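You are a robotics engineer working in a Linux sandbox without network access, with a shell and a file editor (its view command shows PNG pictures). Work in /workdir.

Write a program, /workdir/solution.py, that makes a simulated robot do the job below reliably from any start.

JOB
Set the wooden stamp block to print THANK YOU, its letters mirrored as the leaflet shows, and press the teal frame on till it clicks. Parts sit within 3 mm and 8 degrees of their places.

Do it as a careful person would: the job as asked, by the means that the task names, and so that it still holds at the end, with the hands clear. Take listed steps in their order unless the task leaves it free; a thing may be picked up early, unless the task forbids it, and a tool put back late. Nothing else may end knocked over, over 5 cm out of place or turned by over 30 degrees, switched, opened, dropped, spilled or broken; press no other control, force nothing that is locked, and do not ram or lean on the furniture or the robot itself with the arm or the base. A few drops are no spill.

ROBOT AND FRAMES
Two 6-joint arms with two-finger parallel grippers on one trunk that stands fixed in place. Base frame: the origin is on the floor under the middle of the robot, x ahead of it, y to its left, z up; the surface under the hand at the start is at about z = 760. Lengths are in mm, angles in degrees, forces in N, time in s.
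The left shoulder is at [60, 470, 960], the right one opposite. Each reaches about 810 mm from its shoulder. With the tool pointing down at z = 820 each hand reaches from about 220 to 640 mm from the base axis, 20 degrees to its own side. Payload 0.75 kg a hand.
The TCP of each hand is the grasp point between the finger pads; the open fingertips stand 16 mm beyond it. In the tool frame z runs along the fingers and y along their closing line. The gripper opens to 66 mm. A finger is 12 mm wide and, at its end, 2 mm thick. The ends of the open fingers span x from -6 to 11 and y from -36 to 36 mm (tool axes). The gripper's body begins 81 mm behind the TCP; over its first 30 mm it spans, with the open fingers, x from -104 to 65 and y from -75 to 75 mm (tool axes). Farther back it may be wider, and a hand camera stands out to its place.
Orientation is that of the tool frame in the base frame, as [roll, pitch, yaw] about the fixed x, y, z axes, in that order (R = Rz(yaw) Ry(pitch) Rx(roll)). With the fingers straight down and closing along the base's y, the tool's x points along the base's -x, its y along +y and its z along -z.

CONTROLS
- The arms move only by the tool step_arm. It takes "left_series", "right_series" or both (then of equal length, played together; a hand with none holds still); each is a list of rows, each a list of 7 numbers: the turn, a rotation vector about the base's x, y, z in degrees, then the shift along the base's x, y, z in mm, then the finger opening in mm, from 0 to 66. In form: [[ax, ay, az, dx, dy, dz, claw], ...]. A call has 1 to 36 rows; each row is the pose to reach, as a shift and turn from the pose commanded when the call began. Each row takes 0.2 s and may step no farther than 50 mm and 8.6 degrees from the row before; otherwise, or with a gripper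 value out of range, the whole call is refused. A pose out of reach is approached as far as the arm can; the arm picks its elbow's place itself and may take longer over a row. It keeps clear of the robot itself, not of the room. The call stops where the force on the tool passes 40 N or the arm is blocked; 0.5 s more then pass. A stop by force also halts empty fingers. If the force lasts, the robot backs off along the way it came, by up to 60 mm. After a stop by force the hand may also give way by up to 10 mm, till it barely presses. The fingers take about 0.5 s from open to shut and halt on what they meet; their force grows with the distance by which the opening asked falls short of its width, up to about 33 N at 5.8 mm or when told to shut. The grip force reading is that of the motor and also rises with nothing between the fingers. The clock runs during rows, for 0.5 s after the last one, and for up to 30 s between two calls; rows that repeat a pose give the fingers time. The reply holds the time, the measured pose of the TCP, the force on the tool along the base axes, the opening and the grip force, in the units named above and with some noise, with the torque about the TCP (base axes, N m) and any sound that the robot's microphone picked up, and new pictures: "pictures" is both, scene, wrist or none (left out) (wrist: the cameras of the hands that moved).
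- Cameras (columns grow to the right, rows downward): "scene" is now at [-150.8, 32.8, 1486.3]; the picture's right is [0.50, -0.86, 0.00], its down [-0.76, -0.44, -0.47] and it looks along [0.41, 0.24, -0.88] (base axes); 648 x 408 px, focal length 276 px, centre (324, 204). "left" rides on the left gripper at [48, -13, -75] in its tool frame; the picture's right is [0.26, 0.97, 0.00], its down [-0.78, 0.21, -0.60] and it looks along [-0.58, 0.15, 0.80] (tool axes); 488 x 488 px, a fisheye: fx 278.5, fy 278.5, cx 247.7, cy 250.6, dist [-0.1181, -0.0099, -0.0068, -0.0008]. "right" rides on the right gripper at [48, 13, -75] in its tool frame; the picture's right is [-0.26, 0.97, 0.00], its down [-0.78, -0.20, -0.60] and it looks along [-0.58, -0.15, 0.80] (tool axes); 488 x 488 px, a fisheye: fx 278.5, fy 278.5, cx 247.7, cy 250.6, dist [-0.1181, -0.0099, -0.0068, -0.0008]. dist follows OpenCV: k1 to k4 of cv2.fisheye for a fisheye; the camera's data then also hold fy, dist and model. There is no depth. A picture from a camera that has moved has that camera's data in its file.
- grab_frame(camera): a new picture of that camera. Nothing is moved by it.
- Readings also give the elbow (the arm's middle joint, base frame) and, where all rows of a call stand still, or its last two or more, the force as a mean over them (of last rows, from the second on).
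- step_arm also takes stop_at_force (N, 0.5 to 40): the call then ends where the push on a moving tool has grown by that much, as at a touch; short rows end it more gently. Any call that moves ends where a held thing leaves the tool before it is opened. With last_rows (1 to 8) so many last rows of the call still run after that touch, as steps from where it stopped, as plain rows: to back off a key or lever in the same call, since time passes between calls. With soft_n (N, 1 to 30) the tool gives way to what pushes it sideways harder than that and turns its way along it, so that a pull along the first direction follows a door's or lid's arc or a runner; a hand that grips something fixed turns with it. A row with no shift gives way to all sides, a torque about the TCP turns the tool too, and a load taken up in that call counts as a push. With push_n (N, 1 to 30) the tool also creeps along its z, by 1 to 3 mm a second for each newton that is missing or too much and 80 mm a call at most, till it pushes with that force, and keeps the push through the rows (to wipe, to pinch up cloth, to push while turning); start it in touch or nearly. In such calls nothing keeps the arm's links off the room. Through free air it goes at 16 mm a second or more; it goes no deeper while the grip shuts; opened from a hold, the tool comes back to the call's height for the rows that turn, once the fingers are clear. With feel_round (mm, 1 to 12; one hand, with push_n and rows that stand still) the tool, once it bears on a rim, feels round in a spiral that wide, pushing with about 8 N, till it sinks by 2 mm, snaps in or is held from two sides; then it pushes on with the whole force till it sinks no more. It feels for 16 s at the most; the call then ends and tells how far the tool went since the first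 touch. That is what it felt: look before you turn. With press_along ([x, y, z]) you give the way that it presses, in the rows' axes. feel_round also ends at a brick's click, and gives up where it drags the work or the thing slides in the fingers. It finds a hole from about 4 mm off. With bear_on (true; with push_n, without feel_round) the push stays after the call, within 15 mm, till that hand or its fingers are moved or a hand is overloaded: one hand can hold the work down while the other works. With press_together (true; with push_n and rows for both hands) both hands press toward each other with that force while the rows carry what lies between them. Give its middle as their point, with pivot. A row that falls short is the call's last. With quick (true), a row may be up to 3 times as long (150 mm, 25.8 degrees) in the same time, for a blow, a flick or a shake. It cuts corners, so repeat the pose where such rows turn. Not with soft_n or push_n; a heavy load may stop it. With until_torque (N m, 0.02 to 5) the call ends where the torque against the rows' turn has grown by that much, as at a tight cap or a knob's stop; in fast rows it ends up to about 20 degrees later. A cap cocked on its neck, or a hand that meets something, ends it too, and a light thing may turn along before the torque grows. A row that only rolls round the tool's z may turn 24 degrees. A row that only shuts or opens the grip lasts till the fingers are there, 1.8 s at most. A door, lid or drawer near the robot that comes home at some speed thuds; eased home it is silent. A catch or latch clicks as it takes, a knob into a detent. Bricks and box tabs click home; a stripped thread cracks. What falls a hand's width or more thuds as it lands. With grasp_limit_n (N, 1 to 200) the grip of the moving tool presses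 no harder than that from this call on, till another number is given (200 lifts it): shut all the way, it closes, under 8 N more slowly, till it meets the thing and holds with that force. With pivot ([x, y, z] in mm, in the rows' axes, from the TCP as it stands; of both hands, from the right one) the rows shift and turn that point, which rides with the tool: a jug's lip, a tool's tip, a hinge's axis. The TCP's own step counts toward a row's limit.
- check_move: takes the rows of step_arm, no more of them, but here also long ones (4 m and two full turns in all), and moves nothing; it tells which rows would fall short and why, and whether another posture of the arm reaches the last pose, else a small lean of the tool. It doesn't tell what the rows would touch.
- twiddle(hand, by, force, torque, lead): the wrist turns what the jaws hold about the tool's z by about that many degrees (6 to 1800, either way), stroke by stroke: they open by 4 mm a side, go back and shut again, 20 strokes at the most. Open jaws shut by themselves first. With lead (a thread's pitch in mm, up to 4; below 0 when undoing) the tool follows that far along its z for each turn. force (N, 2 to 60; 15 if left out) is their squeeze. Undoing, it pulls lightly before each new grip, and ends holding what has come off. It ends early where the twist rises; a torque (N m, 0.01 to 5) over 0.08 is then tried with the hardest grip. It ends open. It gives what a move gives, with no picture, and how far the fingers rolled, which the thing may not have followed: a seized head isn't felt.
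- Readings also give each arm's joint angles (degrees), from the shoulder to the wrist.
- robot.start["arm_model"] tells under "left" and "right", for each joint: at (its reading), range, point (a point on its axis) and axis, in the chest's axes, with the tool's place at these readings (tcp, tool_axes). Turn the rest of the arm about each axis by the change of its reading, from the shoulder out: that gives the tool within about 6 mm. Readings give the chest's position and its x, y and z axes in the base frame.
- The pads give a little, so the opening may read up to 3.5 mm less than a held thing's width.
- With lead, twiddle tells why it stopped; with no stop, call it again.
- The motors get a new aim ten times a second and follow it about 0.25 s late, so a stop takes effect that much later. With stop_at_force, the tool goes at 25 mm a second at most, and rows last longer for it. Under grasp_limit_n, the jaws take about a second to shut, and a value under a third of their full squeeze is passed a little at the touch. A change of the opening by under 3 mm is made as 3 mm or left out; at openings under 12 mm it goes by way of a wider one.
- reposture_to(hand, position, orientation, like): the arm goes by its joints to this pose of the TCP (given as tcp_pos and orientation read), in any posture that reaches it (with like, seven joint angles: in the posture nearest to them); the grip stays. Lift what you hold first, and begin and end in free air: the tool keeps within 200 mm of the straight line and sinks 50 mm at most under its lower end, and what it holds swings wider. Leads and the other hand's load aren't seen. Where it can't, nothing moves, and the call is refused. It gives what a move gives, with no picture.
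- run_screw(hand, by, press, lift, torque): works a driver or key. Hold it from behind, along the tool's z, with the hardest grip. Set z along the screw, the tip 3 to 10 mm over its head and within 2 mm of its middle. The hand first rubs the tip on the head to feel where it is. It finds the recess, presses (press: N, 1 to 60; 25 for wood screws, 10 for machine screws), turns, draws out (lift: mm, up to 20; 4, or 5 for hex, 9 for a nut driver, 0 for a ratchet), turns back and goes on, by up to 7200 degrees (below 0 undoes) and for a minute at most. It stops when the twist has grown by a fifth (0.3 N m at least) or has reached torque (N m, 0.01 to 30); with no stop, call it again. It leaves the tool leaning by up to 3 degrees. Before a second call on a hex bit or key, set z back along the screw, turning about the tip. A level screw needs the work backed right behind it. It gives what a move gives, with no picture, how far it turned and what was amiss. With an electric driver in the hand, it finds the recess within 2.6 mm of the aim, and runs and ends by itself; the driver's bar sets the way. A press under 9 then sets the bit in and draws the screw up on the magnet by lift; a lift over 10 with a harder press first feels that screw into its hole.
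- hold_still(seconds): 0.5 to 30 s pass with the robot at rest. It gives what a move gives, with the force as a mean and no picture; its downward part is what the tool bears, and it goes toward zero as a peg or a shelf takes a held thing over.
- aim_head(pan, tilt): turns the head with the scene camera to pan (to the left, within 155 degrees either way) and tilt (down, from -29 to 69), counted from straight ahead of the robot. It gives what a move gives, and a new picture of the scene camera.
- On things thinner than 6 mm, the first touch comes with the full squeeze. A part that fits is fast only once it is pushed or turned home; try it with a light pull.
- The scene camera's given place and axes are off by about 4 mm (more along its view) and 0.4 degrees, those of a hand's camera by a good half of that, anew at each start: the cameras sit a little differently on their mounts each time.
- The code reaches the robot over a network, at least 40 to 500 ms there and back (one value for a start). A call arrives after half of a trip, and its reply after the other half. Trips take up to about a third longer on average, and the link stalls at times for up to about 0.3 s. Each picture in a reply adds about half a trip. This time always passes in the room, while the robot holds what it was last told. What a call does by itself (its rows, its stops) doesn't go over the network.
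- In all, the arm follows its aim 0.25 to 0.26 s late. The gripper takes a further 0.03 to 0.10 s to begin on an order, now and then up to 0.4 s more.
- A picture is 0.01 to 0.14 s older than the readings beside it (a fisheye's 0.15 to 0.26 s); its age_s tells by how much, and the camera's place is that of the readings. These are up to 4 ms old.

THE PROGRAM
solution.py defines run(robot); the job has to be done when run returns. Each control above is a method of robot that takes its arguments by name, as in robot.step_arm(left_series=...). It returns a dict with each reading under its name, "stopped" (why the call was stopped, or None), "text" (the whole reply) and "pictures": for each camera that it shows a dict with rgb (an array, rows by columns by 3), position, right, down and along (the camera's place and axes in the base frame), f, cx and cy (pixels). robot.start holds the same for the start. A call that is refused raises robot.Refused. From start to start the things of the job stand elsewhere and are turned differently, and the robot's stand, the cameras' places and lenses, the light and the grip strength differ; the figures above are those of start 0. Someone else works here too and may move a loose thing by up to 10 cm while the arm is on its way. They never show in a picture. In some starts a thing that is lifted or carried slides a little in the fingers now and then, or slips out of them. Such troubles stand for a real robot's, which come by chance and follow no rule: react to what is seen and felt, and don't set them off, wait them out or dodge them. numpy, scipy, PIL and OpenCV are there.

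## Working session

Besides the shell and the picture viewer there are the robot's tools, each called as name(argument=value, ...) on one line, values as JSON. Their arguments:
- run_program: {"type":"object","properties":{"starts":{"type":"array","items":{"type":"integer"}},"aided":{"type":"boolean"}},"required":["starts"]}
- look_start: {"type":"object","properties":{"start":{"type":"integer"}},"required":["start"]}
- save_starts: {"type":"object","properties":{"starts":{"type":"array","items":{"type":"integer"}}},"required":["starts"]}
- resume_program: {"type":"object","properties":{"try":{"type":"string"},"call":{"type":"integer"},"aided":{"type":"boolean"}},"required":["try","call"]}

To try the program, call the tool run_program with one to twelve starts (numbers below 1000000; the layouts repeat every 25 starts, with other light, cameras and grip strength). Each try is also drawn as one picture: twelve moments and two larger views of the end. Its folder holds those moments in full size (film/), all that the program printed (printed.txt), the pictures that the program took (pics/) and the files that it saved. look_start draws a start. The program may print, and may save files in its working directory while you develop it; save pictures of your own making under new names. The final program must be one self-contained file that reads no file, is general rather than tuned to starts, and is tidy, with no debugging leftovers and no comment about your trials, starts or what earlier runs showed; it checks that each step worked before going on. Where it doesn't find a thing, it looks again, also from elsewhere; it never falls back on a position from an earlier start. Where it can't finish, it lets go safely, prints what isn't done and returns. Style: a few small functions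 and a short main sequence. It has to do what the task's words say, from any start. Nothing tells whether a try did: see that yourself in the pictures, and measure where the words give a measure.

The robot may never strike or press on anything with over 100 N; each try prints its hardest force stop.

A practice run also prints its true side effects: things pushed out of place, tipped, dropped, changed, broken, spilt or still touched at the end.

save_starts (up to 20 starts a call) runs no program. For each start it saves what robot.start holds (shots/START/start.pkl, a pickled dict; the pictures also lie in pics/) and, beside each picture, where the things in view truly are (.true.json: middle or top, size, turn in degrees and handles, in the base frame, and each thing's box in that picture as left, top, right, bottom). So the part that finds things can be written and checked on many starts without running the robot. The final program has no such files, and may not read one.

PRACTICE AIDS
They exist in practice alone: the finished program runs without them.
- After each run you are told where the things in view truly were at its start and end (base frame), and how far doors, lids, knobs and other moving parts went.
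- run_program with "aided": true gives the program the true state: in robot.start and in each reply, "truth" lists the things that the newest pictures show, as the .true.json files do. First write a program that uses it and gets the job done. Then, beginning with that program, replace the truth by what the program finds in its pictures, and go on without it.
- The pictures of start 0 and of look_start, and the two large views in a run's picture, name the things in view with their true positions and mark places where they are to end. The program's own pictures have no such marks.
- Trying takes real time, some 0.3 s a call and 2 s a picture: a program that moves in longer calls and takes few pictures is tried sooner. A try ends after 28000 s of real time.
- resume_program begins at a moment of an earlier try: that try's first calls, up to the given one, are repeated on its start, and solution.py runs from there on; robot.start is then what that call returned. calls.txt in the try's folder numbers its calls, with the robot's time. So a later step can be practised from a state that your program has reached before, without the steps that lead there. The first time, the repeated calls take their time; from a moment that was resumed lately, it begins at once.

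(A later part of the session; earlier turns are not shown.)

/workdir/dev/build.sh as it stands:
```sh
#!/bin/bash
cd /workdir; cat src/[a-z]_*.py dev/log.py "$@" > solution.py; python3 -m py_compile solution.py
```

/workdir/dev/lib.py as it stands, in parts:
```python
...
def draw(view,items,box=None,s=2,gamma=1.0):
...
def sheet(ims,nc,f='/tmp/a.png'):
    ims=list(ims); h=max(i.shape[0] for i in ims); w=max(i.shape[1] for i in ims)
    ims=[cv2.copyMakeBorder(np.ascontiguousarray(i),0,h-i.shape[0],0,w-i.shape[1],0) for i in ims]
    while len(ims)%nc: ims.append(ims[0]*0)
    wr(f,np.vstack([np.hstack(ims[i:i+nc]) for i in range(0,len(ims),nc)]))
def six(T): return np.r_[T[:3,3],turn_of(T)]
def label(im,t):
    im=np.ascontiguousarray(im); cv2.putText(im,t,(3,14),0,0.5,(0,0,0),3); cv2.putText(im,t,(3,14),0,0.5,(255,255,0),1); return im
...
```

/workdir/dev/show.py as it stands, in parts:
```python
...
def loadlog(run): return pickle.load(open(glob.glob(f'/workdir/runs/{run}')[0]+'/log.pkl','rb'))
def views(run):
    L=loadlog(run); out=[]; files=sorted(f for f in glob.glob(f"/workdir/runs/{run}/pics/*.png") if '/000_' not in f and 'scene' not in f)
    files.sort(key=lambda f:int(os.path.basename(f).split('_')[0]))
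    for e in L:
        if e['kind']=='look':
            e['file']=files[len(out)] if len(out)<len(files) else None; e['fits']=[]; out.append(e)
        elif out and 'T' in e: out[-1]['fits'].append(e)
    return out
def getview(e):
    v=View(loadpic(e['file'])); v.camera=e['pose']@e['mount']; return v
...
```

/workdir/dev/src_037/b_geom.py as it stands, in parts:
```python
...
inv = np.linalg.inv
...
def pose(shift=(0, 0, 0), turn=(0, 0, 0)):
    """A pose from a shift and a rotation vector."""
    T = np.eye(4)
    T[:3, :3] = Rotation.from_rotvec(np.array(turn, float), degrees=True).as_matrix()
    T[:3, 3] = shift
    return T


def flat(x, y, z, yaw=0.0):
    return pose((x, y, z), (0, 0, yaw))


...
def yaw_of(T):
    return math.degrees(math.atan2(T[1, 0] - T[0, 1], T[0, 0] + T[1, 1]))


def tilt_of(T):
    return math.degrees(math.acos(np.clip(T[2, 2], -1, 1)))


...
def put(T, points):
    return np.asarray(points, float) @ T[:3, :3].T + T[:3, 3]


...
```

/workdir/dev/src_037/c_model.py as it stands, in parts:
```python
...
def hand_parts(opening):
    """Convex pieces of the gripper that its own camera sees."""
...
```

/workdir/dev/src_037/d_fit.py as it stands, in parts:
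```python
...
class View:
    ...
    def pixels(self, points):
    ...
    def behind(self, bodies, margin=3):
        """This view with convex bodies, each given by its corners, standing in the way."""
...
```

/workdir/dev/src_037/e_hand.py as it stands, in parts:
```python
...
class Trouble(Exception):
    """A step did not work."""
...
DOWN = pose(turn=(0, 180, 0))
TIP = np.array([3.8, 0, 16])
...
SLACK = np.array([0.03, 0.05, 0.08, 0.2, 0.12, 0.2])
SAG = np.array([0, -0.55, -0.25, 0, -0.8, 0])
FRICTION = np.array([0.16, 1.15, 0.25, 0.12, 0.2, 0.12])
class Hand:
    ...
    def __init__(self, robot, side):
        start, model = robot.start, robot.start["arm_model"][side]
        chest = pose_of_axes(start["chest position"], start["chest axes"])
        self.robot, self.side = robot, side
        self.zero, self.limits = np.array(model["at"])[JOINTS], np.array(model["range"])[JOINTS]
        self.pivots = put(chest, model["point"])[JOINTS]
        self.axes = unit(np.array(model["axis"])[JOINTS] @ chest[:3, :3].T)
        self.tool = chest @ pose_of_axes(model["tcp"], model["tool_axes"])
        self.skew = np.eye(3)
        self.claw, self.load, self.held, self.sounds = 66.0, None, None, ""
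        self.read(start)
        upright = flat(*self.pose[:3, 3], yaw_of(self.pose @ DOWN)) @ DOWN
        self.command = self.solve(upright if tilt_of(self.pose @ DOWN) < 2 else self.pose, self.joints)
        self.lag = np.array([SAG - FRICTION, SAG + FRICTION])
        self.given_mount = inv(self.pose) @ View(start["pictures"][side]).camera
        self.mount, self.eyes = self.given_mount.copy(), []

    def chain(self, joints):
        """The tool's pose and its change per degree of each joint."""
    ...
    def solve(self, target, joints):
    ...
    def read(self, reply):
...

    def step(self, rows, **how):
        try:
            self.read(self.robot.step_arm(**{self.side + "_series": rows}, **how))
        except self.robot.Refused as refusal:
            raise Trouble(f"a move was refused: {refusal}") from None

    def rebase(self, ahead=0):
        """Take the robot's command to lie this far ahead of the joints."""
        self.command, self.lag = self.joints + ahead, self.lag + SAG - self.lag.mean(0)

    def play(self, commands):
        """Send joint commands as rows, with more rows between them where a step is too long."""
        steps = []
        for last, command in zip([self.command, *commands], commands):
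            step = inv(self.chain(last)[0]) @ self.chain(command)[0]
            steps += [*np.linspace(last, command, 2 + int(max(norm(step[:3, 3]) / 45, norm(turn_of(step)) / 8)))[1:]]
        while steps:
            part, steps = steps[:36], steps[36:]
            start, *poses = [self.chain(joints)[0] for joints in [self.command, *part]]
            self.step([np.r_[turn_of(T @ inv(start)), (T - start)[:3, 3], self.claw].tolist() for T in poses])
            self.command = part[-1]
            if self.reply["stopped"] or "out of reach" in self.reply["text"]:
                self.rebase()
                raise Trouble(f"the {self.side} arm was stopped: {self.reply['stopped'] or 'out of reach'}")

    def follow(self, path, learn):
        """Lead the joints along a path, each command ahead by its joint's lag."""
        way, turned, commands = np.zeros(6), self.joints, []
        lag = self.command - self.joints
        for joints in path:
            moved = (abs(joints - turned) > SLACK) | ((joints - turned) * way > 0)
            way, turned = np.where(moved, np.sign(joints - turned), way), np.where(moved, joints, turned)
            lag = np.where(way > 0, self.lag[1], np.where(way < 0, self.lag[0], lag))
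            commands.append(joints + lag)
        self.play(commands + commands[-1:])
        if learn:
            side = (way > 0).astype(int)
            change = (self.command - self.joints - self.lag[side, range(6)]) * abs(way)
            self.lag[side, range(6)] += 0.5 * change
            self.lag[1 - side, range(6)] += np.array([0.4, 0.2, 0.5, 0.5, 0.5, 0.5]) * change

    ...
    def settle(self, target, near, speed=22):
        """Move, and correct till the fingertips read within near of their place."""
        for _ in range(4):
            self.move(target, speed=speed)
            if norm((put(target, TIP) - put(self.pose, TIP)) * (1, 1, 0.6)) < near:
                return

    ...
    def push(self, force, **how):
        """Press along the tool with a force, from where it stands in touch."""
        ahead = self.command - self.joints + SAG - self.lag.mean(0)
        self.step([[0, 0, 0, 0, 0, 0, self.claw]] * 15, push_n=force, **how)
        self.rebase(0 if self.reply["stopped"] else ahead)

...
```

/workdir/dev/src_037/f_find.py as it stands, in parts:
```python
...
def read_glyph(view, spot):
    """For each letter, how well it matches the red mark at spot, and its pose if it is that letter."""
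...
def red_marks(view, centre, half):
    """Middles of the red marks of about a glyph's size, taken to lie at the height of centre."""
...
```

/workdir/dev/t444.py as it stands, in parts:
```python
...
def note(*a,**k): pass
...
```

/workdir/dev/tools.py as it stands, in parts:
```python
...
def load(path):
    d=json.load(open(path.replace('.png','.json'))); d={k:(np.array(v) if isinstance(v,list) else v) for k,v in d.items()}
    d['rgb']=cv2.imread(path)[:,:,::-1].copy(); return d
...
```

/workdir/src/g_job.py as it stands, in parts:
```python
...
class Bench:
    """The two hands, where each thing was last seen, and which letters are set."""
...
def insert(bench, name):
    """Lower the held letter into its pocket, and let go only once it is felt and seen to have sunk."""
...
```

```bash
cd /workdir; python3 - <<'E'
import sys; sys.path.insert(0,'/workdir/dev')
from show import *
for pat in ('036_*','039_*'):
  for run in sorted(glob.glob('/workdir/runs/'+pat)):
    L=pickle.load(open(run+'/log.pkl','rb'))
    F=[e for e in L if e['kind']=='follow' and e['side']=='left']
    M=np.array([e['miss'] for e in F]); lag=np.array([e['lag'].mean(0) for e in F]); q=np.array([e['q'] for e in F]); c=np.array([e['c'] for e in F])
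    print(os.path.basename(run),'max miss',abs(M).max(0),'n>10',(abs(M).max(1)>10).sum(),'lag',abs(lag).max(0),'min q2',q[:,2].min().round(1),'min c2',c[:,2].min().round(1))
L=loadlog('039_start535')
for e in L:
    if e['kind']=='follow' and e['side']=='left' and 95<e['call']<165: print(e['call'],e['n'],'q',e['q'],'c-q',e['c']-e['q'],'lag',e['lag'].mean(0),'miss',e['miss'])
    if e['kind']=='call' and 'the left tool went since the first touch' in e['rep'] and e['call']<165: print(e['call'],'FEEL',e['rep']['the left tool went since the first touch'],e['rep']['stopped'])
E
```

```text
036_start326 max miss [  5.0   4.2  11.0] n>10 2 lag [  0.4   1.6   2.0   1.1   1.7   1.7] min q2 52.6 min c2 52.3
036_start327 max miss [  5.6   5.1  11.4] n>10 2 lag [  1.0   2.1   2.6   1.6   2.6   1.4] min q2 22.2 min c2 24.6
036_start328 max miss [  6.5   5.5  11.1] n>10 2 lag [  0.6   1.1   1.4   1.9   2.6   2.0] min q2 53.4 min c2 52.8
036_start329 max miss [  6.4   8.6  11.7] n>10 7 lag [  1.5   1.8   3.0   1.2   2.8   1.9] min q2 43.1 min c2 39.6
036_start330 max miss [  6.6   5.9   9.1] n>10 0 lag [  0.4   1.0   2.7   1.2   2.0   0.7] min q2 40.3 min c2 37.6
036_start331 max miss [  4.7   3.6   9.5] n>10 0 lag [  0.3   1.7   1.6   0.6   2.3   0.7] min q2 37.0 min c2 37.7
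036_start332 max miss [  4.4   3.9   9.0] n>10 0 lag [  0.3   0.8   1.0   0.6   1.1   0.7] min q2 55.9 min c2 55.7
036_start333 max miss [  3.8   5.8   9.3] n>10 0 lag [  0.3   1.8   3.0   0.8   2.7   0.8] min q2 24.6 min c2 27.8
036_start334 max miss [  7.9   7.1  20.5] n>10 11 lag [  0.8   4.4   8.1   1.6   6.0   1.6] min q2 26.2 min c2 34.2
036_start335 max miss [  7.9   4.7  21.1] n>10 7 lag [  0.8   5.0   8.8   1.5   7.1   1.1] min q2 31.3 min c2 37.8
036_start336 max miss [  8.4  12.2  23.6] n>10 8 lag [  0.6   1.9   7.0   0.8   3.2   0.9] min q2 30.7 min c2 23.8
036_start337 max miss [  6.6   5.6  11.4] n>10 2 lag [  0.5   1.0   4.4   1.2   1.9   1.0] min q2 43.2 min c2 41.9
039_start444 max miss [ 10.3   7.2  13.8] n>10 2 lag [  1.0   1.5   2.9   1.1   1.7   1.3] min q2 34.6 min c2 35.4
039_start525 max miss [  9.1   9.5  11.0] n>10 1 lag [  0.9   1.7   1.9   0.9   1.7   1.3] min q2 43.1 min c2 42.6
039_start526 max miss [  5.7   6.6  10.8] n>10 1 lag [  1.1   1.8   3.0   1.1   1.7   1.5] min q2 51.5 min c2 51.3
039_start527 max miss [  9.0  11.2  36.0] n>10 13 lag [  1.1   4.2  13.7   2.2   7.0   1.9] min q2 33.6 min c2 18.5
039_start528 max miss [  5.4   7.6  11.7] n>10 2 lag [  0.8   2.2   1.7   0.5   2.1   1.1] min q2 51.4 min c2 51.4
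039_start529 max miss [  9.3   7.0  14.7] n>10 3 lag [  1.5   2.9   5.2   1.3   4.8   1.7] min q2 35.3 min c2 38.8
039_start530 max miss [  9.2   7.8  21.2] n>10 2 lag [  0.9   1.7   1.9   0.8   1.7   1.1] min q2 38.4 min c2 37.8
039_start531 max miss [  9.0   7.3  18.5] n>10 2 lag [  0.9   1.6   6.1   1.5   3.4   1.5] min q2 40.1 min c2 35.2
039_start532 max miss [  8.5   9.9  21.0] n>10 5 lag [  1.2   2.3   3.0   1.2   2.2   1.5] min q2 55.5 min c2 55.6
039_start533 max miss [ 10.2  10.8  20.6] n>10 7 lag [  0.9   4.4   7.6   2.1   5.9   2.4] min q2 29.3 min c2 37.5
039_start534 max miss [ 10.9  15.1  61.5] n>10 14 lag [  1.2   6.7  19.8   1.6  10.9   1.4] min q2 36.4 min c2 13.9
039_start535 max miss [ 16.4  37.4  61.6] n>10 12 lag [  1.2   9.0  24.1   1.3  12.9   1.8] min q2 34.4 min c2 7.9
54 FEEL [-3.2, -0.3, -0.1] None
96 1 q [ 60.9  53.6  56.3   2.2  72.1 -28.6] c-q [ -0.8   1.0  -2.3   1.3  -0.1  -0.8] lag [ -0.6  -0.1  -2.2   1.2  -0.1  -0.8] miss [ -0.5   1.2  -1.3]
97 1 q [ 61.0  53.0  56.9   2.2  71.1 -28.3] c-q [ -0.5  -1.0  -2.4   1.2   0.3  -0.9] lag [ -0.7   0.0  -2.4   1.2   0.2  -0.8] miss [ -0.5  -1.2   0.9]
99 6 q [ 61.1  49.1  54.4   2.0  77.5 -28.2] c-q [ -0.6  -1.1  -2.7   1.3   0.4  -0.6] lag [ -0.7   0.0  -2.4   1.2   0.2  -0.8] miss [ -0.7  -0.2  -0.0]
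100 32 q [ 35.5  35.8  76.3   2.0  70.3  58.4] c-q [ -0.2  -1.6  -0.4  -0.1  -1.6   0.4] lag [ -0.4  -0.1  -1.6   0.6  -0.6  -0.2] miss [  3.2  -1.1   4.9]
101 2 q [ 35.7  35.6  77.0   1.5  69.9  58.8] c-q [  0.2  -1.6  -0.2  -0.2  -1.9   0.5] lag [ -0.2  -0.2  -1.0   0.3  -1.1   0.1] miss [  1.9   0.1   3.2]
103 3 q [ 36.0  36.6  78.8   1.3  67.1  59.8] c-q [  0.3   0.3   0.2  -0.6  -2.4   0.4] lag [ -0.0  -0.5  -0.6  -0.1  -1.7   0.2] miss [  0.0   0.2  -1.9]
104 2 q [ 36.2  37.1  80.0   0.6  64.8  59.9] c-q [  0.3   0.5  -0.1  -0.3  -2.2   0.5] lag [  0.0  -0.5  -0.4  -0.1  -1.8   0.3] miss [  0.3   0.9  -0.8]
106 1 q [ 36.4  37.3  80.3   0.4  64.4  60.2] c-q [  0.2   0.7  -0.4  -0.5  -1.9   0.6] lag [  0.0  -0.5  -0.4  -0.2  -1.7   0.4] miss [ -1.2   0.3  -0.9]
107 9 q [ 36.4  38.6  80.7   0.2  62.7  60.4] c-q [  0.3   0.6  -0.4  -0.3  -1.8   0.6] lag [  0.0  -0.5  -0.4  -0.2  -1.7   0.4] miss [ -0.5   0.8  -1.2]
108 FEEL [-2.7, 0.1, -0.3] None
111 6 q [ 36.4  34.9  83.4   0.1  64.9  60.1] c-q [  0.5  -1.9  -1.8  -0.2  -0.6   0.2] lag [  0.0  -0.6  -0.9   0.0  -0.8   0.0] miss [ -6.1   5.5  -7.1]
112 2 q [ 36.2  34.8  82.6  -0.0  65.2  59.1] c-q [  0.5  -1.8  -1.7  -0.2  -0.9   0.1] lag [  0.2  -0.6  -1.2   0.0  -0.8   0.1] miss [ -2.2   5.0  -3.0]
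114 10 q [ 31.6   3.3 119.1   2.1  58.3  53.9] c-q [  0.9  -1.6   0.1   0.1  -1.8   0.6] lag [  0.6  -0.6  -0.7  -0.0  -1.2   0.4] miss [  6.0   2.6   5.6]
126 60 q [ 48.0  53.7  49.0  -2.5  72.1 -132.2] c-q [  0.6   3.7  -8.8  -0.1   5.4  -0.3] lag [  0.5   0.5  -4.6  -0.0   2.0   0.1] miss [ -4.9   2.4  -9.3]
127 2 q [ 47.8  54.7  46.1  -2.4  74.7 -132.8] c-q [  0.4   4.1  -9.8  -0.3   6.0  -0.1] lag [  0.5   1.2  -7.1  -0.0   3.9   0.0] miss [ -2.5   2.6  -5.1]
128 2 q [ 47.9  55.4  44.3  -2.4  76.2 -132.7] c-q [  0.7   4.5 -10.5  -0.4   6.4  -0.2] lag [  0.5   1.7  -8.7  -0.0   5.0   0.0] miss [ -2.1   1.5  -2.5]
131 4 q [ 48.1  60.2  39.1  -2.5  77.5 -130.1] c-q [  0.5   5.6 -12.7  -0.2   7.2   0.1] lag [  0.4   2.3 -10.6  -0.0   6.0   0.0] miss [ -3.3   2.8  -1.1]
132 1 q [ 48.2  60.6  38.4  -2.3  77.9 -129.8] c-q [  0.1   6.2 -13.9   0.3   7.8  -0.3] lag [  0.3   2.8 -12.1   0.1   6.8   0.0] miss [ -3.7   1.7  -1.1]
133 1 q [ 47.9  60.6  38.4  -1.8  77.9 -129.8] c-q [  0.2   6.9 -15.5  -0.1   8.6  -0.5] lag [  0.4   3.4 -13.7   0.1   7.6  -0.2] miss [ -3.4   1.8  -1.0]
134 1 q [ 47.9  60.6  38.3  -1.8  77.9 -130.0] c-q [  0.3   7.6 -16.9  -0.3   9.5  -0.5] lag [  0.4   3.9 -15.2  -0.1   8.4  -0.3] miss [ -2.3   2.3  -0.9]
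136 3 q [ 47.9  63.3  36.2  -2.1  78.4 -130.3] c-q [  0.5   8.9 -19.5  -0.2  10.7  -0.6] lag [  0.4   4.6 -17.2  -0.1   9.5  -0.4] miss [ -2.1   3.6   0.2]
137 1 q [ 47.9  63.4  36.0  -1.9  78.3 -130.6] c-q [  0.5   9.8 -21.3  -0.1  11.8  -0.5] lag [  0.4   5.2 -19.1  -0.1  10.5  -0.4] miss [ -2.1   2.4  -0.1]
138 1 q [ 47.9  63.7  35.2  -1.9  79.2 -130.6] c-q [  0.5  10.5 -22.4  -0.1  12.0  -0.3] lag [  0.4   5.8 -20.7  -0.1  11.2  -0.4] miss [ -2.9   2.8   0.8]
139 1 q [ 47.9  64.1  34.8  -1.9  79.2 -130.6] c-q [  0.5  10.9 -23.6  -0.1  12.6  -0.2] lag [  0.4   6.2 -22.0  -0.1  11.8  -0.4] miss [ -2.6   2.3  -1.3]
141 6 q [ 48.1  53.6  34.4  -1.9  83.9 -130.7] c-q [  0.3  10.2 -26.5  -0.1  14.2  -0.6] lag [  0.4   9.0 -24.1  -0.1  12.9  -0.4] miss [  3.6  -6.0  61.6]
142 13 q [ 63.8  47.9  49.0  -2.8  78.0 -114.8] c-q [  0.2   1.6  -7.4   0.0   4.5  -0.3] lag [  0.2   7.4 -15.9   0.0   8.8  -0.4] miss [ 16.4 -37.4  40.6]
143 4 q [ 63.7  46.4  56.1  -2.9  74.6 -114.5] c-q [ -0.1   0.7  -6.3   0.3   3.8  -0.6] lag [  0.2   6.3 -11.2   0.0   6.4  -0.4] miss [ 10.3 -21.0  17.6]
144 2 q [ 63.7  45.1  60.4  -2.8  72.3 -114.6] c-q [ -0.1   0.4  -5.9   0.3   3.7  -0.7] lag [  0.1   5.7  -8.7   0.1   5.2  -0.5] miss [  5.6 -12.0   7.9]
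145 1 q [ 63.6  44.2  62.7  -2.7  71.1 -114.7] c-q [ -0.1   0.4  -5.7   0.4   3.7  -0.8] lag [  0.1   5.3  -7.3   0.1   4.5  -0.5] miss [  2.9  -7.0   4.8]
147 4 q [ 63.6  40.6  64.0  -2.6  70.2 -114.7] c-q [ -0.0  -2.3   1.4   0.1  -1.0  -0.3] lag [  0.0   0.4   0.5   0.0  -1.0  -0.1] miss [  5.1 -10.4  32.7]
148 3 q [ 63.6  46.9  65.5  -2.5  69.3 -115.0] c-q [ -0.1   0.7   0.7  -0.0  -0.6  -0.2] lag [  0.0  -0.9   0.4   0.0  -0.7  -0.1] miss [ -4.8   6.5 -34.7]
149 3 q [ 63.6  41.0  65.4  -2.6  70.0 -115.0] c-q [ -0.2  -2.2   0.7  -0.0  -0.7  -0.0] lag [ -0.0  -0.1   0.4   0.0  -0.8  -0.1] miss [  1.5  -4.0  21.0]
150 2 q [ 63.5  45.5  65.4  -2.5  70.0 -114.9] c-q [ -0.1   0.7   0.7  -0.1  -1.1  -0.0] lag [  0.0  -0.9   0.4   0.0  -0.9  -0.1] miss [ -2.2   5.6 -21.4]
151 4 q [ 63.6  48.5  67.4  -2.9  63.5 -114.3] c-q [  0.1   0.9   0.9   0.0  -1.3  -0.2] lag [ -0.0  -1.3   0.5   0.1  -1.0  -0.2] miss [ -1.7   2.2  -8.0]
152 1 q [ 63.7  45.4  68.0  -2.8  62.6 -114.4] c-q [ -0.3  -1.8   0.4   0.1  -0.5  -0.5] lag [ -0.1  -0.5   0.4   0.1  -0.6  -0.3] miss [  2.1  -6.6  18.6]
153 3 q [ 63.4  48.3  67.9  -2.6  62.8 -114.9] c-q [ -0.1   1.1  -0.2   0.0   0.1  -0.1] lag [ -0.0  -0.8   0.2   0.1  -0.4  -0.3] miss [  0.1   2.6  -8.0]
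154 1 q [ 63.6  46.5  67.7  -2.6  63.5 -114.5] c-q [  0.1  -1.9  -0.1  -0.1  -0.4  -0.2] lag [ -0.0  -0.4   0.1   0.1  -0.5  -0.3] miss [  0.2  -2.4   9.9]
155 2 q [ 63.7  47.5  68.0  -2.6  62.9 -114.4] c-q [  0.0   1.0   0.3  -0.1  -0.5  -0.3] lag [ -0.0  -0.4   0.1   0.1  -0.5  -0.3] miss [ -1.5   2.0  -7.5]
156 3 q [ 63.6  46.3  67.8  -2.6  62.9 -114.7] c-q [ -0.1  -1.7   0.3  -0.2  -0.8  -0.0] lag [ -0.0  -0.4   0.1   0.1  -0.5  -0.3] miss [  1.1  -1.8   7.2]
157 1 q [ 63.5  46.9  68.3  -2.7  62.2 -114.7] c-q [ -0.1   1.2  -0.1  -0.1  -0.2  -0.0] lag [ -0.0  -0.4   0.1   0.1  -0.5  -0.3] miss [ -0.6   2.1  -6.2]
159 6 q [ 63.4  43.5  66.8  -2.7  66.7 -115.3] c-q [ -0.0  -1.8   0.2   0.0  -0.6  -0.2] lag [ -0.0  -0.2   0.3   0.1  -0.6  -0.2] miss [  2.3  -1.0   7.1]
160 28 q [ 61.5  50.4  53.9   2.0  79.5 -28.2] c-q [ -0.5  -0.7   2.4   1.3  -2.9  -0.9] lag [ -0.2  -1.1   1.5   0.6  -1.8  -0.6] miss [ -1.0   3.1 -12.0]
161 2 q [ 61.4  48.7  54.3   2.4  78.5 -28.5] c-q [ -0.6  -3.5   3.8   1.5  -3.4  -1.2] lag [ -0.3  -1.4   2.5   1.0  -2.5  -0.8] miss [  1.8  -2.5   2.3]
164 8 q [ 60.6  50.9  58.6   3.6  71.9 -50.6] c-q [ -0.6   0.2   1.5   1.3  -1.4  -1.3] lag [ -0.4  -1.4   1.9   1.1  -1.9  -1.0] miss [ -1.3   2.1  -7.9]
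```

```bash
cd /workdir; python3 - <<'E'
import sys; sys.path.insert(0,'/workdir/dev')
from show import *
for run in ['036_start327','036_start333','036_start334','036_start335','036_start336','039_start533','039_start534','039_start535','039_start444']:
    L=loadlog(run); print(run); out=[]; flag=False; worst=None
    for e in L:
        if e['kind']=='call' and 'the left tool went since the first touch' in e['rep']: flag=(e['call'],bool(e['rep']['stopped']))
        if e['kind']=='follow' and e['side']=='left':
            if flag: out.append(f"{flag}{e['miss'].round(0).astype(int).tolist()}"); flag=False
            if worst is None or abs(e['lag'].mean(0)[2])>abs(worst['lag'].mean(0)[2]): worst=e
    print('   ',' '.join(out)); print('    worst',worst['call'],worst['q'],worst['lag'].mean(0))
E
cat > dev/rp.py <<'E'
def _run(robot):
    bench = Bench(robot); h = bench.left
    def show(t): print(t, 'c-q', (h.command - h.joints).round(2), 'lag', h.lag.mean(0).round(2), 'q', h.joints.round(1), h.reply['clock'], h.reply['stopped'])
    def anchor():
        T = h.chain(h.command)[0]
        rep = robot.reposture_to(hand='left', position=T[:3, 3].tolist(), orientation=Rotation.from_matrix(T[:3, :3]).as_euler('xyz', degrees=True).tolist(), like=list(h.reply['left_joint angles']))
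        h.read(rep); print(rep['text'].split('\n')[-1][:200] if 0 else [l for l in rep['text'].split('\n') if not l.startswith(('left_','right_','chest','head','clock'))])
    def tour():
        for p in ((400, 170, 860), (400, 170, 830), (400, 170, 860), (470, 22, 860), (470, 22, 830), (470, 22, 860), (400, 170, 860)):
            h.settle(flat(*p, -45) @ DOWN, 1.5); show(str(p))
    tour(); anchor(); show('anchored'); tour()
    h.step([[0, 0, 0, -10, 10, 0, 66]]); show('offset'); anchor(); show('anchored'); h.lag = h.lag + SAG - h.lag.mean(0); tour()
E
dev/build.sh dev/rp.py
```

```text
036_start327
    (311, True)[4, -4, 2] (359, False)[-2, 1, -1]
    worst 349 [ 61.7  50.5  52.3   0.2  77.5 -35.4] [  0.7  -2.1   2.6  -1.6  -2.6   1.3]
036_start333
    
    worst 121 [ 45.9  63.6  24.6   4.0  88.2 136.3] [ -0.1  -1.8   3.0   0.4  -2.7  -0.3]
036_start334
    (52, True)[5, -2, 3] (113, True)[5, -3, 5] (186, True)[5, -3, 4] (291, True)[4, -3, 4] (385, True)[4, -2, 3]
    worst 138 [ 45.6  66.4  26.2   5.4  83.0 -46.9] [  0.5  -4.4   8.1  -1.0  -6.0   0.3]
036_start335
    (102, True)[4, -3, 3] (166, False)[-5, 4, 4]
    worst 126 [ 48.3  63.7  33.2  -2.8  81.0 -130.4] [ -0.0  -5.0   8.8   0.1  -7.1  -0.0]
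036_start336
    (45, False)[-3, 4, -8] (352, True)[5, -3, 2]
    worst 120 [ 49.4  63.6  35.8  -2.7  76.0 -130.9] [  0.1   1.2  -7.0   0.5   3.1   0.1]
039_start533
    (49, False)[-2, -2, -2] (101, True)[5, -3, 3] (166, False)[-6, 0, 3] (213, True)[5, -3, 4] (261, False)[-7, -2, -2] (312, True)[3, -3, 2] (336, False)[0, 0, -1] (384, False)[-9, 6, -2]
    worst 132 [ 46.3  61.3  29.3   3.2  85.0 136.0] [ -0.2  -4.4   7.6   1.2  -5.9  -0.9]
039_start534
    (64, False)[-6, 4, -4] (122, False)[-7, 4, -6] (192, False)[-2, 0, 0] (245, False)[-2, 2, 2] (293, False)[-3, 2, -4] (346, False)[-2, 1, 3] (372, False)[-6, 4, -7] (427, False)[-6, 4, -4]
    worst 137 [ 49.0  61.4  36.4  -4.0  78.1 -131.8] [  0.7   5.4 -19.8  -1.1  10.9  -0.2]
039_start535
    (54, False)[-5, 4, -2] (108, False)[-6, 6, -7] (182, False)[-5, 5, 1] (232, True)[4, -3, 2] (284, False)[-7, 5, -3] (332, False)[-5, 6, -8] (362, False)[-3, 4, -3] (417, False)[-7, 7, -10]
    worst 141 [ 48.1  53.6  34.4  -1.9  83.9 -130.7] [  0.4   9.0 -24.1  -0.1  12.9  -0.4]
039_start444
    (63, False)[-8, 3, -3] (112, False)[-8, 2, -3] (161, False)[-8, 0, -3] (207, False)[-8, 1, 0] (253, False)[-10, 0, -2] (301, False)[-10, 3, -5] (327, False)[-3, 3, -5] (374, False)[-4, 0, 0]
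    worst 317 [ 51.7  54.4  44.7  -0.1  80.2 -38.4] [ -0.9  -0.2  -2.9   0.6  -0.0   0.1]
```

run_program(starts=[335])

```text
start 335: the program ran to its end; ended at 11 s after 5 calls; force stops 0; side effects: none; picture: runs/040_start335/film.png
truly, at the start (base frame, mm): wooden stamp block middle [442.0, 142.0, 772.0], turned 21.0 degrees; letter a block middle [470.0, 22.0, 776.0], turned -90.0 degrees; letter h block middle [470.0, -26.0, 776.0], turned -90.0 degrees; letter k block middle [470.0, -74.0, 776.0], turned -90.0 degrees; letter n block middle [470.0, -122.0, 776.0], turned -90.0 degrees; letter o block middle [420.0, 22.0, 776.0], turned -90.0 degrees; letter t block middle [420.0, -26.0, 776.0], turned -90.0 degrees; letter u block middle [420.0, -74.0, 776.0], turned -90.0 degrees; letter y block middle [420.0, -122.0, 776.0], turned -90.0 degrees; teal keeper frame middle [383.0, 368.0, 770.0], turned -120.0 degrees; green type tray middle [445.0, -50.0, 765.0], turned -90.0 degrees; scalloped lunch box front wall middle [363.0, -452.0, 913.0], turned to 71.9 degrees (shut 0.0, open 90.0); scalloped lunch box right front flap middle [272.0, -487.0, 899.0], turned to 82.6 degrees (shut 0.0, open 90.0); scalloped lunch box left front flap middle [457.0, -479.0, 900.0], turned to 82.5 degrees (shut 0.0, open 90.0); scalloped lunch box middle [365.0, -503.0, 820.0], turned -178.0 degrees; scalloped lunch box right wall middle [265.0, -529.0, 845.0], turned to 69.4 degrees (shut 0.0, open 90.0)
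truly, at the end (base frame, mm): wooden stamp block middle [442.0, 142.0, 772.0], turned 21.0 degrees; letter a block middle [470.0, 22.0, 776.0], turned -90.0 degrees; letter h block middle [470.0, -26.0, 776.0], turned -90.0 degrees; letter k block middle [470.0, -74.0, 776.0], turned -90.0 degrees; letter n block middle [470.0, -122.0, 776.0], turned -90.0 degrees; letter o block middle [420.0, 22.0, 776.0], turned -90.0 degrees; letter t block middle [420.0, -26.0, 776.0], turned -90.0 degrees; letter u block middle [420.0, -74.0, 776.0], turned -90.0 degrees; letter y block middle [420.0, -122.0, 776.0], turned -90.0 degrees; teal keeper frame middle [383.0, 368.0, 770.0], turned -120.0 degrees; green type tray middle [445.0, -50.0, 765.0], turned -90.0 degrees; scalloped lunch box front wall middle [363.0, -452.0, 913.0], turned to 71.9 degrees (shut 0.0, open 90.0); scalloped lunch box right front flap middle [272.0, -487.0, 899.0], turned to 82.6 degrees (shut 0.0, open 90.0); scalloped lunch box left front flap middle [457.0, -479.0, 900.0], turned to 82.5 degrees (shut 0.0, open 90.0); lid stamp leaflet middle [806.0, 286.0, 896.0], turned -83.0 degrees; scalloped lunch box middle [365.0, -503.0, 820.0], turned -178.0 degrees
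truly, parts that move: scalloped lunch box front wall turns from 0 (shut) to 90 (open) degrees: 71.9 at the start, 71.9 to 71.9 on the way, 71.9 at the end; scalloped lunch box right front flap turns from 0 (shut) to 90 (open) degrees: 82.6 at the start, 82.6 to 82.6 on the way, 82.6 at the end; scalloped lunch box left front flap turns from 0 (shut) to 90 (open) degrees: 82.5 at the start, 82.5 to 82.5 on the way, 82.5 at the end; scalloped lunch box right wall turns from 0 (shut) to 90 (open) degrees: 69.4 at the start, 69.4 to 69.4 on the way, 69.4 at the end
(400, 170, 860) c-q [ 0.35 -1.58  0.68 -0.47 -1.37  0.74] lag [ 0.15 -0.5   0.41 -0.29 -1.15  0.36] q [41.4 26.8 91.1  0.1 62.1 -4.1] 8.2 None
(400, 170, 830) c-q [ 0.24  0.79  0.33 -0.35 -1.16  0.63] lag [ 0.11 -0.45  0.25 -0.29 -1.05  0.44] q [41.5 29.6 93.1 -0.1 57.4 -3.8] 9.6 None
(400, 170, 860) c-q [ 0.05 -1.63 -0.06 -0.45 -0.98  0.48] lag [ 0.16 -0.45  0.22 -0.29 -1.12  0.44] q [41.3 26.9 91.2  0.1 62.2 -3.5] 10.9 None
Traceback (most recent call last):
  File "solution.py", line 1164, in run
    try: _run(Spy(robot))
         ~~~~^^^^^^^^^^^^
  File "solution.py", line 1177, in _run
    tour(); anchor(); show('anchored'); tour()
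    ~~~~^^
  File "solution.py", line 1176, in tour
    h.settle(flat(*p, -45) @ DOWN, 1.5); show(str(p))
    ~~~~~~~~^^^^^^^^^^^^^^^^^^^^^^^^^^^
  File "solution.py", line 431, in settle
    self.move(target, speed=speed)
    ~~~~~~~~~^^^^^^^^^^^^^^^^^^^^^
  File "solution.py", line 414, in move
    raise Trouble(f"a place is out of the {self.side} arm's reach")
<run_path>.Trouble: a place is out of the left arm's reach

cpu 1
```

```bash
cd /workdir; sed -i 's/(470, 22, 860), (470, 22, 830), (470, 22, 860)/(455, 35, 830), (455, 35, 805), (455, 35, 830)/' dev/rp.py; dev/build.sh dev/rp.py
```

```text
(no output)
```

run_program(starts=[335])

```text
start 335: the program ran to its end; ended at 82 s after 56 calls; force stops 0; side effects: none; picture: runs/041_start335/film.png
truly, at the start (base frame, mm): wooden stamp block middle [442.0, 142.0, 772.0], turned 21.0 degrees; letter a block middle [470.0, 22.0, 776.0], turned -90.0 degrees; letter h block middle [470.0, -26.0, 776.0], turned -90.0 degrees; letter k block middle [470.0, -74.0, 776.0], turned -90.0 degrees; letter n block middle [470.0, -122.0, 776.0], turned -90.0 degrees; letter o block middle [420.0, 22.0, 776.0], turned -90.0 degrees; letter t block middle [420.0, -26.0, 776.0], turned -90.0 degrees; letter u block middle [420.0, -74.0, 776.0], turned -90.0 degrees; letter y block middle [420.0, -122.0, 776.0], turned -90.0 degrees; teal keeper frame middle [383.0, 368.0, 770.0], turned -120.0 degrees; green type tray middle [445.0, -50.0, 765.0], turned -90.0 degrees; scalloped lunch box front wall middle [363.0, -452.0, 913.0], turned to 71.9 degrees (shut 0.0, open 90.0); scalloped lunch box right front flap middle [272.0, -487.0, 899.0], turned to 82.6 degrees (shut 0.0, open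 90.0); scalloped lunch box left front flap middle [457.0, -479.0, 900.0], turned to 82.5 degrees (shut 0.0, open 90.0); scalloped lunch box middle [365.0, -503.0, 820.0], turned -178.0 degrees; scalloped lunch box right wall middle [265.0, -529.0, 845.0], turned to 69.4 degrees (shut 0.0, open 90.0)
truly, at the end (base frame, mm): wooden stamp block middle [442.0, 142.0, 772.0], turned 21.0 degrees; letter a block middle [470.0, 22.0, 776.0], turned -90.0 degrees; letter h block middle [470.0, -26.0, 776.0], turned -90.0 degrees; letter k block middle [470.0, -74.0, 776.0], turned -90.0 degrees; letter n block middle [470.0, -122.0, 776.0], turned -90.0 degrees; letter o block middle [420.0, 24.0, 776.0], turned -90.0 degrees; letter t block middle [420.0, -26.0, 776.0], turned -90.0 degrees; letter u block middle [420.0, -74.0, 776.0], turned -90.0 degrees; letter y block middle [420.0, -122.0, 776.0], turned -90.0 degrees; teal keeper frame middle [383.0, 368.0, 770.0], turned -120.0 degrees; green type tray middle [445.0, -50.0, 765.0], turned -90.0 degrees; scalloped lunch box front wall middle [363.0, -452.0, 913.0], turned to 71.9 degrees (shut 0.0, open 90.0); scalloped lunch box right front flap middle [272.0, -487.0, 899.0], turned to 82.6 degrees (shut 0.0, open 90.0); scalloped lunch box left front flap middle [457.0, -479.0, 900.0], turned to 82.5 degrees (shut 0.0, open 90.0); lid stamp leaflet middle [806.0, 286.0, 896.0], turned -83.0 degrees; scalloped lunch box middle [365.0, -503.0, 820.0], turned -178.0 degrees
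truly, parts that move: scalloped lunch box front wall turns from 0 (shut) to 90 (open) degrees: 71.9 at the start, 71.9 to 71.9 on the way, 71.9 at the end; scalloped lunch box right front flap turns from 0 (shut) to 90 (open) degrees: 82.6 at the start, 82.6 to 82.6 on the way, 82.6 at the end; scalloped lunch box left front flap turns from 0 (shut) to 90 (open) degrees: 82.5 at the start, 82.5 to 82.5 on the way, 82.5 at the end; scalloped lunch box right wall turns from 0 (shut) to 90 (open) degrees: 69.4 at the start, 69.4 to 69.4 on the way, 69.4 at the end
 0.22 -0.37 -1.01  0.3 ] q [41.4 26.8 91.3 -0.  62.  -3.7] 23.9 None
[]
anchored c-q [ 0.33 -0.07 -0.13 -0.4   0.04  0.31] lag [ 0.2  -0.79  0.22 -0.37 -1.01  0.3 ] q [41.4 27.3 91.3 -0.1 60.8 -3.7] 24.9 None
(400, 170, 860) c-q [-0.06 -2.15 -0.45 -0.05  0.53 -0.1 ] lag [ 0.15 -0.92 -0.04 -0.27 -0.05  0.16] q [41.5 26.8 91.4 -0.2 61.3 -3.3] 27.1 None
(400, 170, 830) c-q [-0.06 -2.31 -0.8  -0.08  0.31  0.26] lag [ 0.08 -1.12 -0.49 -0.27  0.06  0.11] q [41.4 29.7 92.8  0.1 57.6 -3.8] 30.8 None
(400, 170, 860) c-q [ 0.3  -2.26 -0.99 -0.19  0.36  0.32] lag [ 0.1  -1.1  -0.62 -0.27  0.11  0.15] q [41.4 26.8 91.4  0.1 62.  -3.7] 32.1 None
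(455, 35, 830) c-q [-0.06 -3.5   0.83  0.12 -0.51 -0.22] lag [ 0.05 -2.    0.27 -0.18 -0.16  0.09] q [47.7 60.2 35.2  0.  84.7  2.8] 38.5 None
(455, 35, 805) c-q [-0.25 -0.21 -1.38  0.08  0.47  0.24] lag [-0.06 -1.67 -1.17 -0.18  0.36  0.09] q [47.8 61.2 37.8  0.  81.1  2.6] 43.2 None
(455, 35, 830) c-q [ 0.22  0.15 -2.02 -0.02  0.76  0.07] lag [ 0.02 -1.48 -1.55 -0.18  0.57  0.09] q [47.7 59.6 36.3  0.  84.4  2.9] 46.9 None
(400, 170, 860) c-q [-0.05  0.22 -0.52  0.14 -0.04 -0.25] lag [-0.1  -1.1  -0.71 -0.14  0.18  0.02] q [41.6 26.9 91.2 -0.1 62.  -3.4] 53.2 None
offset c-q [-0.    0.16 -3.9   0.05  1.39 -0.17] lag [-0.1  -1.1  -0.71 -0.14  0.18  0.02] q [41.6 26.9 94.6 -0.  60.6 -3.5] 54.1 None
[]
anchored c-q [-0.01 -0.14 -1.02  0.06  0.31 -0.18] lag [-0.1  -1.1  -0.71 -0.14  0.18  0.02] q [41.6 27.2 91.7 -0.  61.7 -3.5] 55.1 None
(400, 170, 860) c-q [ 0.11 -2.25 -0.8   0.07  0.18 -0.1 ] lag [-0.02 -0.8  -0.49 -0.   -0.25 -0.06] q [41.5 26.9 91.2 -0.1 61.6 -3.5] 58.6 None
(400, 170, 830) c-q [-0.11 -2.61  0.34  0.08 -0.08  0.05] lag [-0.01 -1.19 -0.09 -0.   -0.2  -0.06] q [41.4 29.9 92.4 -0.  57.7 -3.8] 61.1 None
(400, 170, 860) c-q [ 0.2  -2.39 -0.5  -0.03  0.03  0.26] lag [ 0.01 -1.15 -0.17 -0.   -0.18 -0.06] q [41.4 26.8 91.3  0.1 62.  -3.8] 62.4 None
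(455, 35, 830) c-q [-0.04 -3.13  0.25 -0.1  -0.27  0.14] lag [-0.01 -1.68 -0.05 -0.   -0.24 -0.08] q [47.6 59.8 35.7  0.1 84.1  2.6] 68.8 None
(455, 35, 805) c-q [-0.22 -2.53 -0.79  0.19  0.33 -0.22] lag [-0.06 -1.68 -0.6  -0.    0.27 -0.08] q [47.8 60.6 38.8 -0.  80.4  2.8] 73.5 None
(455, 35, 830) c-q [-0.33 -3.12  0.44 -0.02 -0.45 -0.14] lag [-0.14 -1.75 -0.14  0.05 -0.01 -0.08] q [47.8 60.  35.2 -0.1 84.9  2.6] 77.3 None
(400, 170, 860) c-q [ 0.11 -0.52  0.6  -0.06 -0.4  -0.05] lag [-0.08 -1.67  0.26  0.05 -0.23 -0.06] q [41.4 27.  90.9  0.  62.  -3.4] 81.4 None
cpu 1
```

```bash
cd /workdir; python3 - <<'E'
p='src/e_hand.py'; s=open(p).read()
s=s.replace("SAG = np.array([0, -0.55, -0.25, 0, -0.8, 0])","SAG = np.array([0, -1.1, -0.3, 0, -0.1, 0])")
s=s.replace('''        upright = flat(*self.pose[:3, 3], yaw_of(self.pose @ DOWN)) @ DOWN
        self.command = self.solve(upright if tilt_of(self.pose @ DOWN) < 2 else self.pose, self.joints)
''','''        self.guess_command(SAG)
''')
a=s.index("    def step(self, rows, **how):"); b=s.index("    def play(self, commands):")
s=s[:a]+'''    def order(self, control, **arguments):
        try:
            self.read(control(**arguments))
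        except self.robot.Refused as refusal:
            raise Trouble(f"a move was refused: {refusal}") from None

    def step(self, rows, **how):
        self.order(self.robot.step_arm, **{self.side + "_series": rows}, **how)

    def guess_command(self, ahead=0):
        """Take the robot's command to lie this far ahead of the joints, till it is anchored again."""
        self.command, self.anchored = self.joints + ahead, False

    def anchor(self):
        """Give the command as an absolute pose, as rows only count from the command before."""
        T, self.anchored = self.chain(self.command)[0], True
        self.order(self.robot.reposture_to, hand=self.side, position=T[:3, 3].tolist(),
                   orientation=Rotation.from_matrix(T[:3, :3]).as_euler("xyz", degrees=True).tolist(),
                   like=list(self.reply[self.side + "_joint angles"]))

'''+s[b:]
s=s.replace('''                self.rebase()
''','''                self.guess_command()
''')
s=s.replace('''        self.play(commands + commands[-1:])
        if learn:''','''        self.play(commands + commands[-1:])
        if not self.anchored:
            note("adrift", side=self.side, miss=put(self.chain(self.joints)[0], TIP) - put(self.chain(path[-1])[0], TIP))
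            self.anchor()
        elif learn:''')
s=s.replace('''        ahead = self.command - self.joints + SAG - self.lag.mean(0)
''','''        ahead = self.command - self.joints
''')
s=s.replace("self.rebase(0 if self.reply","self.guess_command(0 if self.reply")
open(p,'w').write(s)
E
grep -n "rebase" src/*.py; dev/build.sh; python3 - <<'E'
import sys; sys.path.insert(0,'/workdir/dev')
from show import *
ims=[]
for e in views('039_start532'):
    if e['call']<175 and e['file'] and (e['call']>105 or e['call']<12):
        v=getview(e); p=v.pixels(np.array([470,17,788.])).astype(int)
        if not (20<p[0]<468 and 20<p[1]<468): continue
        ms=[m for m in red_marks(v,np.array([470,17,786.]),25)]
        r=[(n,round(float(sc),2)) for m in ms for n,(sc,_) in sorted(read_glyph(v,m).items(),key=lambda i:-i[1][0])[:2]]
        print(e['call'],e['side'],r,[(f['name'],round(f['score'],2)) for f in e['fits'] if f['kind']=='letter' and f['name']=='A'])
        ims.append(label(draw(v,[],(p[0]-30,p[1]-30,p[0]+30,p[1]+30),4),f"{e['call']} {e['side']}"))
sheet(ims,7)
E
```

```text
3 left [('T', 0.81), ('Y', 0.79)] []
6 right [] []
9 right [('A', 0.96), ('Y', 0.87)] []
11 right [('A', 0.97), ('Y', 0.85)] []
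107 left [] []
112 right [] []
114 right [] []
116 right [('A', 0.89), ('Y', 0.82)] []
118 right [('A', 0.89), ('Y', 0.87)] []
122 left [('T', 0.82), ('Y', 0.77)] []
125 right [] []
128 left [('A', 0.93), ('Y', 0.88)] []
136 left [('A', 0.85), ('Y', 0.81)] []
139 right [] []
141 right [] []
143 right [('A', 0.9), ('Y', 0.81)] []
145 right [('A', 0.9), ('Y', 0.87)] [('A', np.float64(0.8))]
148 right [('A', 0.97), ('Y', 0.83)] [('A', np.float64(0.96))]
151 right [('A', 0.95), ('Y', 0.84)] [('A', np.float64(0.95))]
172 left [] [('A', np.float64(0.97))]
```

View /tmp/a.png

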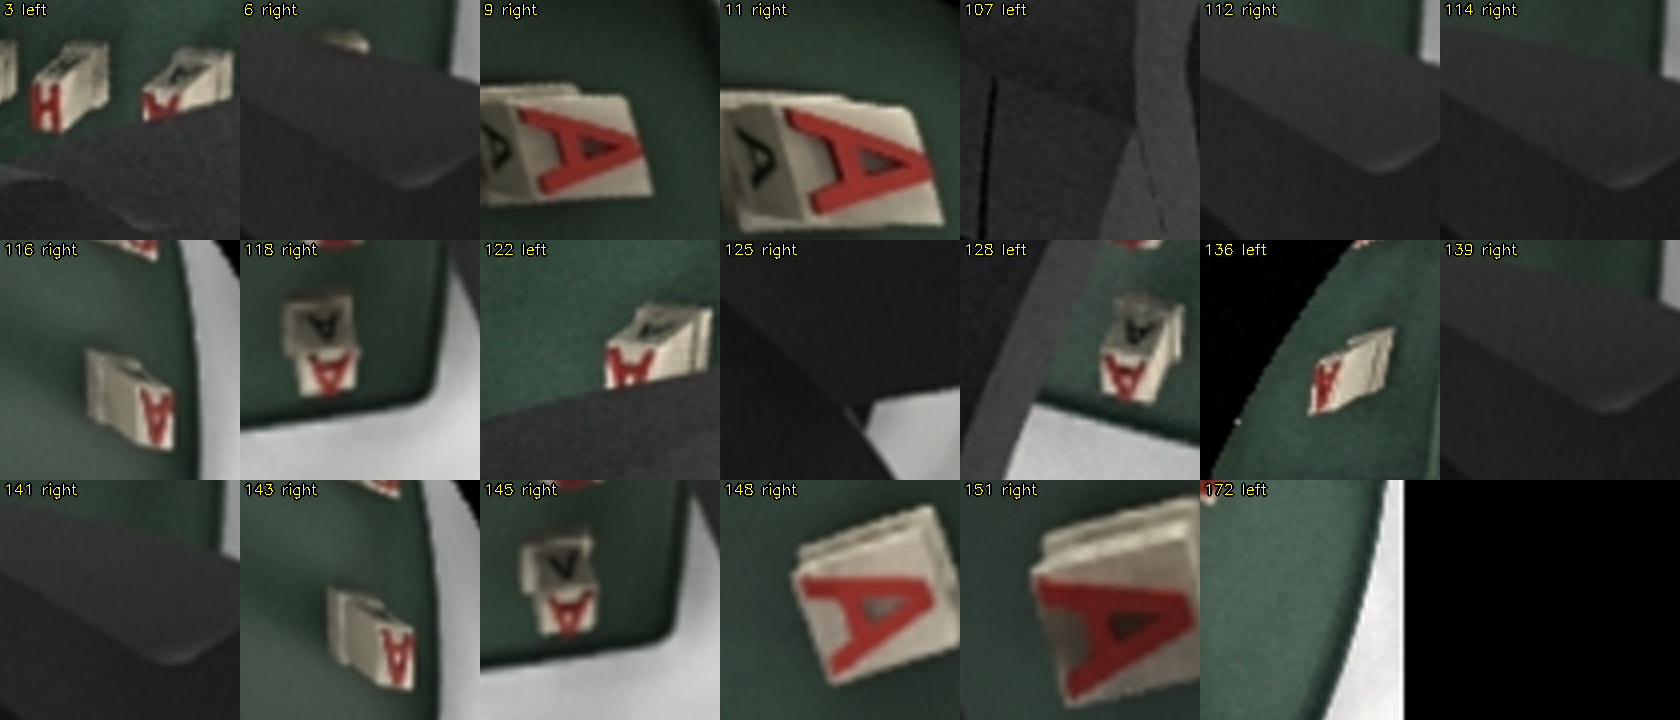

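```bash
cd /workdir; python3 - <<'E'
import sys; sys.path.insert(0,'/workdir/dev')
from show import *
for e in views('039_start532'):
    if e['call'] in (116,118,128,143,145):
        v=getview(e); v2=v.behind([put(e['pose'],p) for p in hand_parts(e['opening'])])
        blk=[x for x in loadlog('039_start532') if x['kind']=='block' and x['call']<e['call']][-1]['T']
        print(e['call'],e['pose'][:3,3],'block',six(blk),[(f['name'],round(f['score'],2)) for f in e['fits'] if f['kind']=='letter'])
        for vv in (v,v2):
          for m in red_marks(vv,np.array([470,17,786.]),25):
            eye=v.camera[:3,3]; higher=m+(eye-m)*19/(eye-m)[2]
            print('    ',m,put(inv(blk),higher),[[(n,round(float(sc),2)) for n,(sc,_) in sorted(read_glyph(v,mm).items(),key=lambda i:-i[1][0])[:2]] for mm in (m,higher)])
E
```

```text
116 [453.0 -161.9 902.3] block [403.9 182.1 782.8   0.3   0.1 -44.9] [('N', np.float64(0.95)), ('Y', np.float64(0.96)), ('K', np.float64(0.95)), ('U', np.float64(0.95))]
     [484.1  33.0 786.0] [169.2 -66.8  23.2] [[('A', 0.89), ('Y', 0.82)], [('A', 0.89), ('Y', 0.82)]]
     [483.2  33.0 786.0] [168.6 -67.4  23.2] [[('A', 0.88), ('Y', 0.82)], [('A', 0.89), ('Y', 0.82)]]
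118 [309.7 -37.7 904.6] block [403.9 182.1 782.8   0.3   0.1 -44.9] [('N', np.float64(0.92)), ('Y', np.float64(0.9)), ('K', np.float64(0.89)), ('U', np.float64(0.97)), ('O', np.float64(0.92))]
     [473.7   8.2 786.0] [159.8 -90.3  23.3] [[('A', 0.89), ('Y', 0.87)], [('A', 0.89), ('Y', 0.87)]]
     [473.7   8.2 786.0] [159.8 -90.3  23.3] [[('A', 0.89), ('Y', 0.87)], [('A', 0.89), ('Y', 0.87)]]
128 [319.5  98.1 900.7] block [403.9 182.1 782.8   0.3   0.1 -44.9] [('Y', np.float64(0.79))]
     [473.8  27.5 786.0] [140.4 -69.9  23.1] [[('A', 0.93), ('Y', 0.88)], [('A', 0.92), ('Y', 0.88)]]
     [473.8  27.5 786.0] [140.4 -69.9  23.1] [[('A', 0.93), ('Y', 0.88)], [('A', 0.92), ('Y', 0.88)]]
143 [451.7 -162.4 899.3] block [403.9 182.1 782.8   0.3   0.1 -44.9] [('N', np.float64(0.94)), ('Y', np.float64(0.94)), ('K', np.float64(0.95)), ('U', np.float64(0.95))]
     [484.2  32.1 786.0] [169.9 -67.6  23.2] [[('A', 0.9), ('Y', 0.81)], [('A', 0.9), ('Y', 0.81)]]
     [481.0  32.5 786.0] [167.6 -69.4  23.2] [[('A', 0.82), ('Y', 0.81)], [('A', 0.82), ('Y', 0.81)]]
145 [309.9 -36.2 905.4] block [403.9 182.1 782.8   0.3   0.1 -44.9] [('N', np.float64(0.93)), ('Y', np.float64(0.94)), ('K', np.float64(0.91)), ('U', np.float64(0.96)), ('A', np.float64(0.8)), ('O', np.float64(0.94))]
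     [473.3   8.5 786.0] [159.2 -90.3  23.3] [[('A', 0.9), ('Y', 0.87)], [('A', 0.9), ('Y', 0.87)]]
     [473.3   8.5 786.0] [159.2 -90.3  23.3] [[('A', 0.9), ('Y', 0.87)], [('A', 0.9), ('Y', 0.87)]]
```

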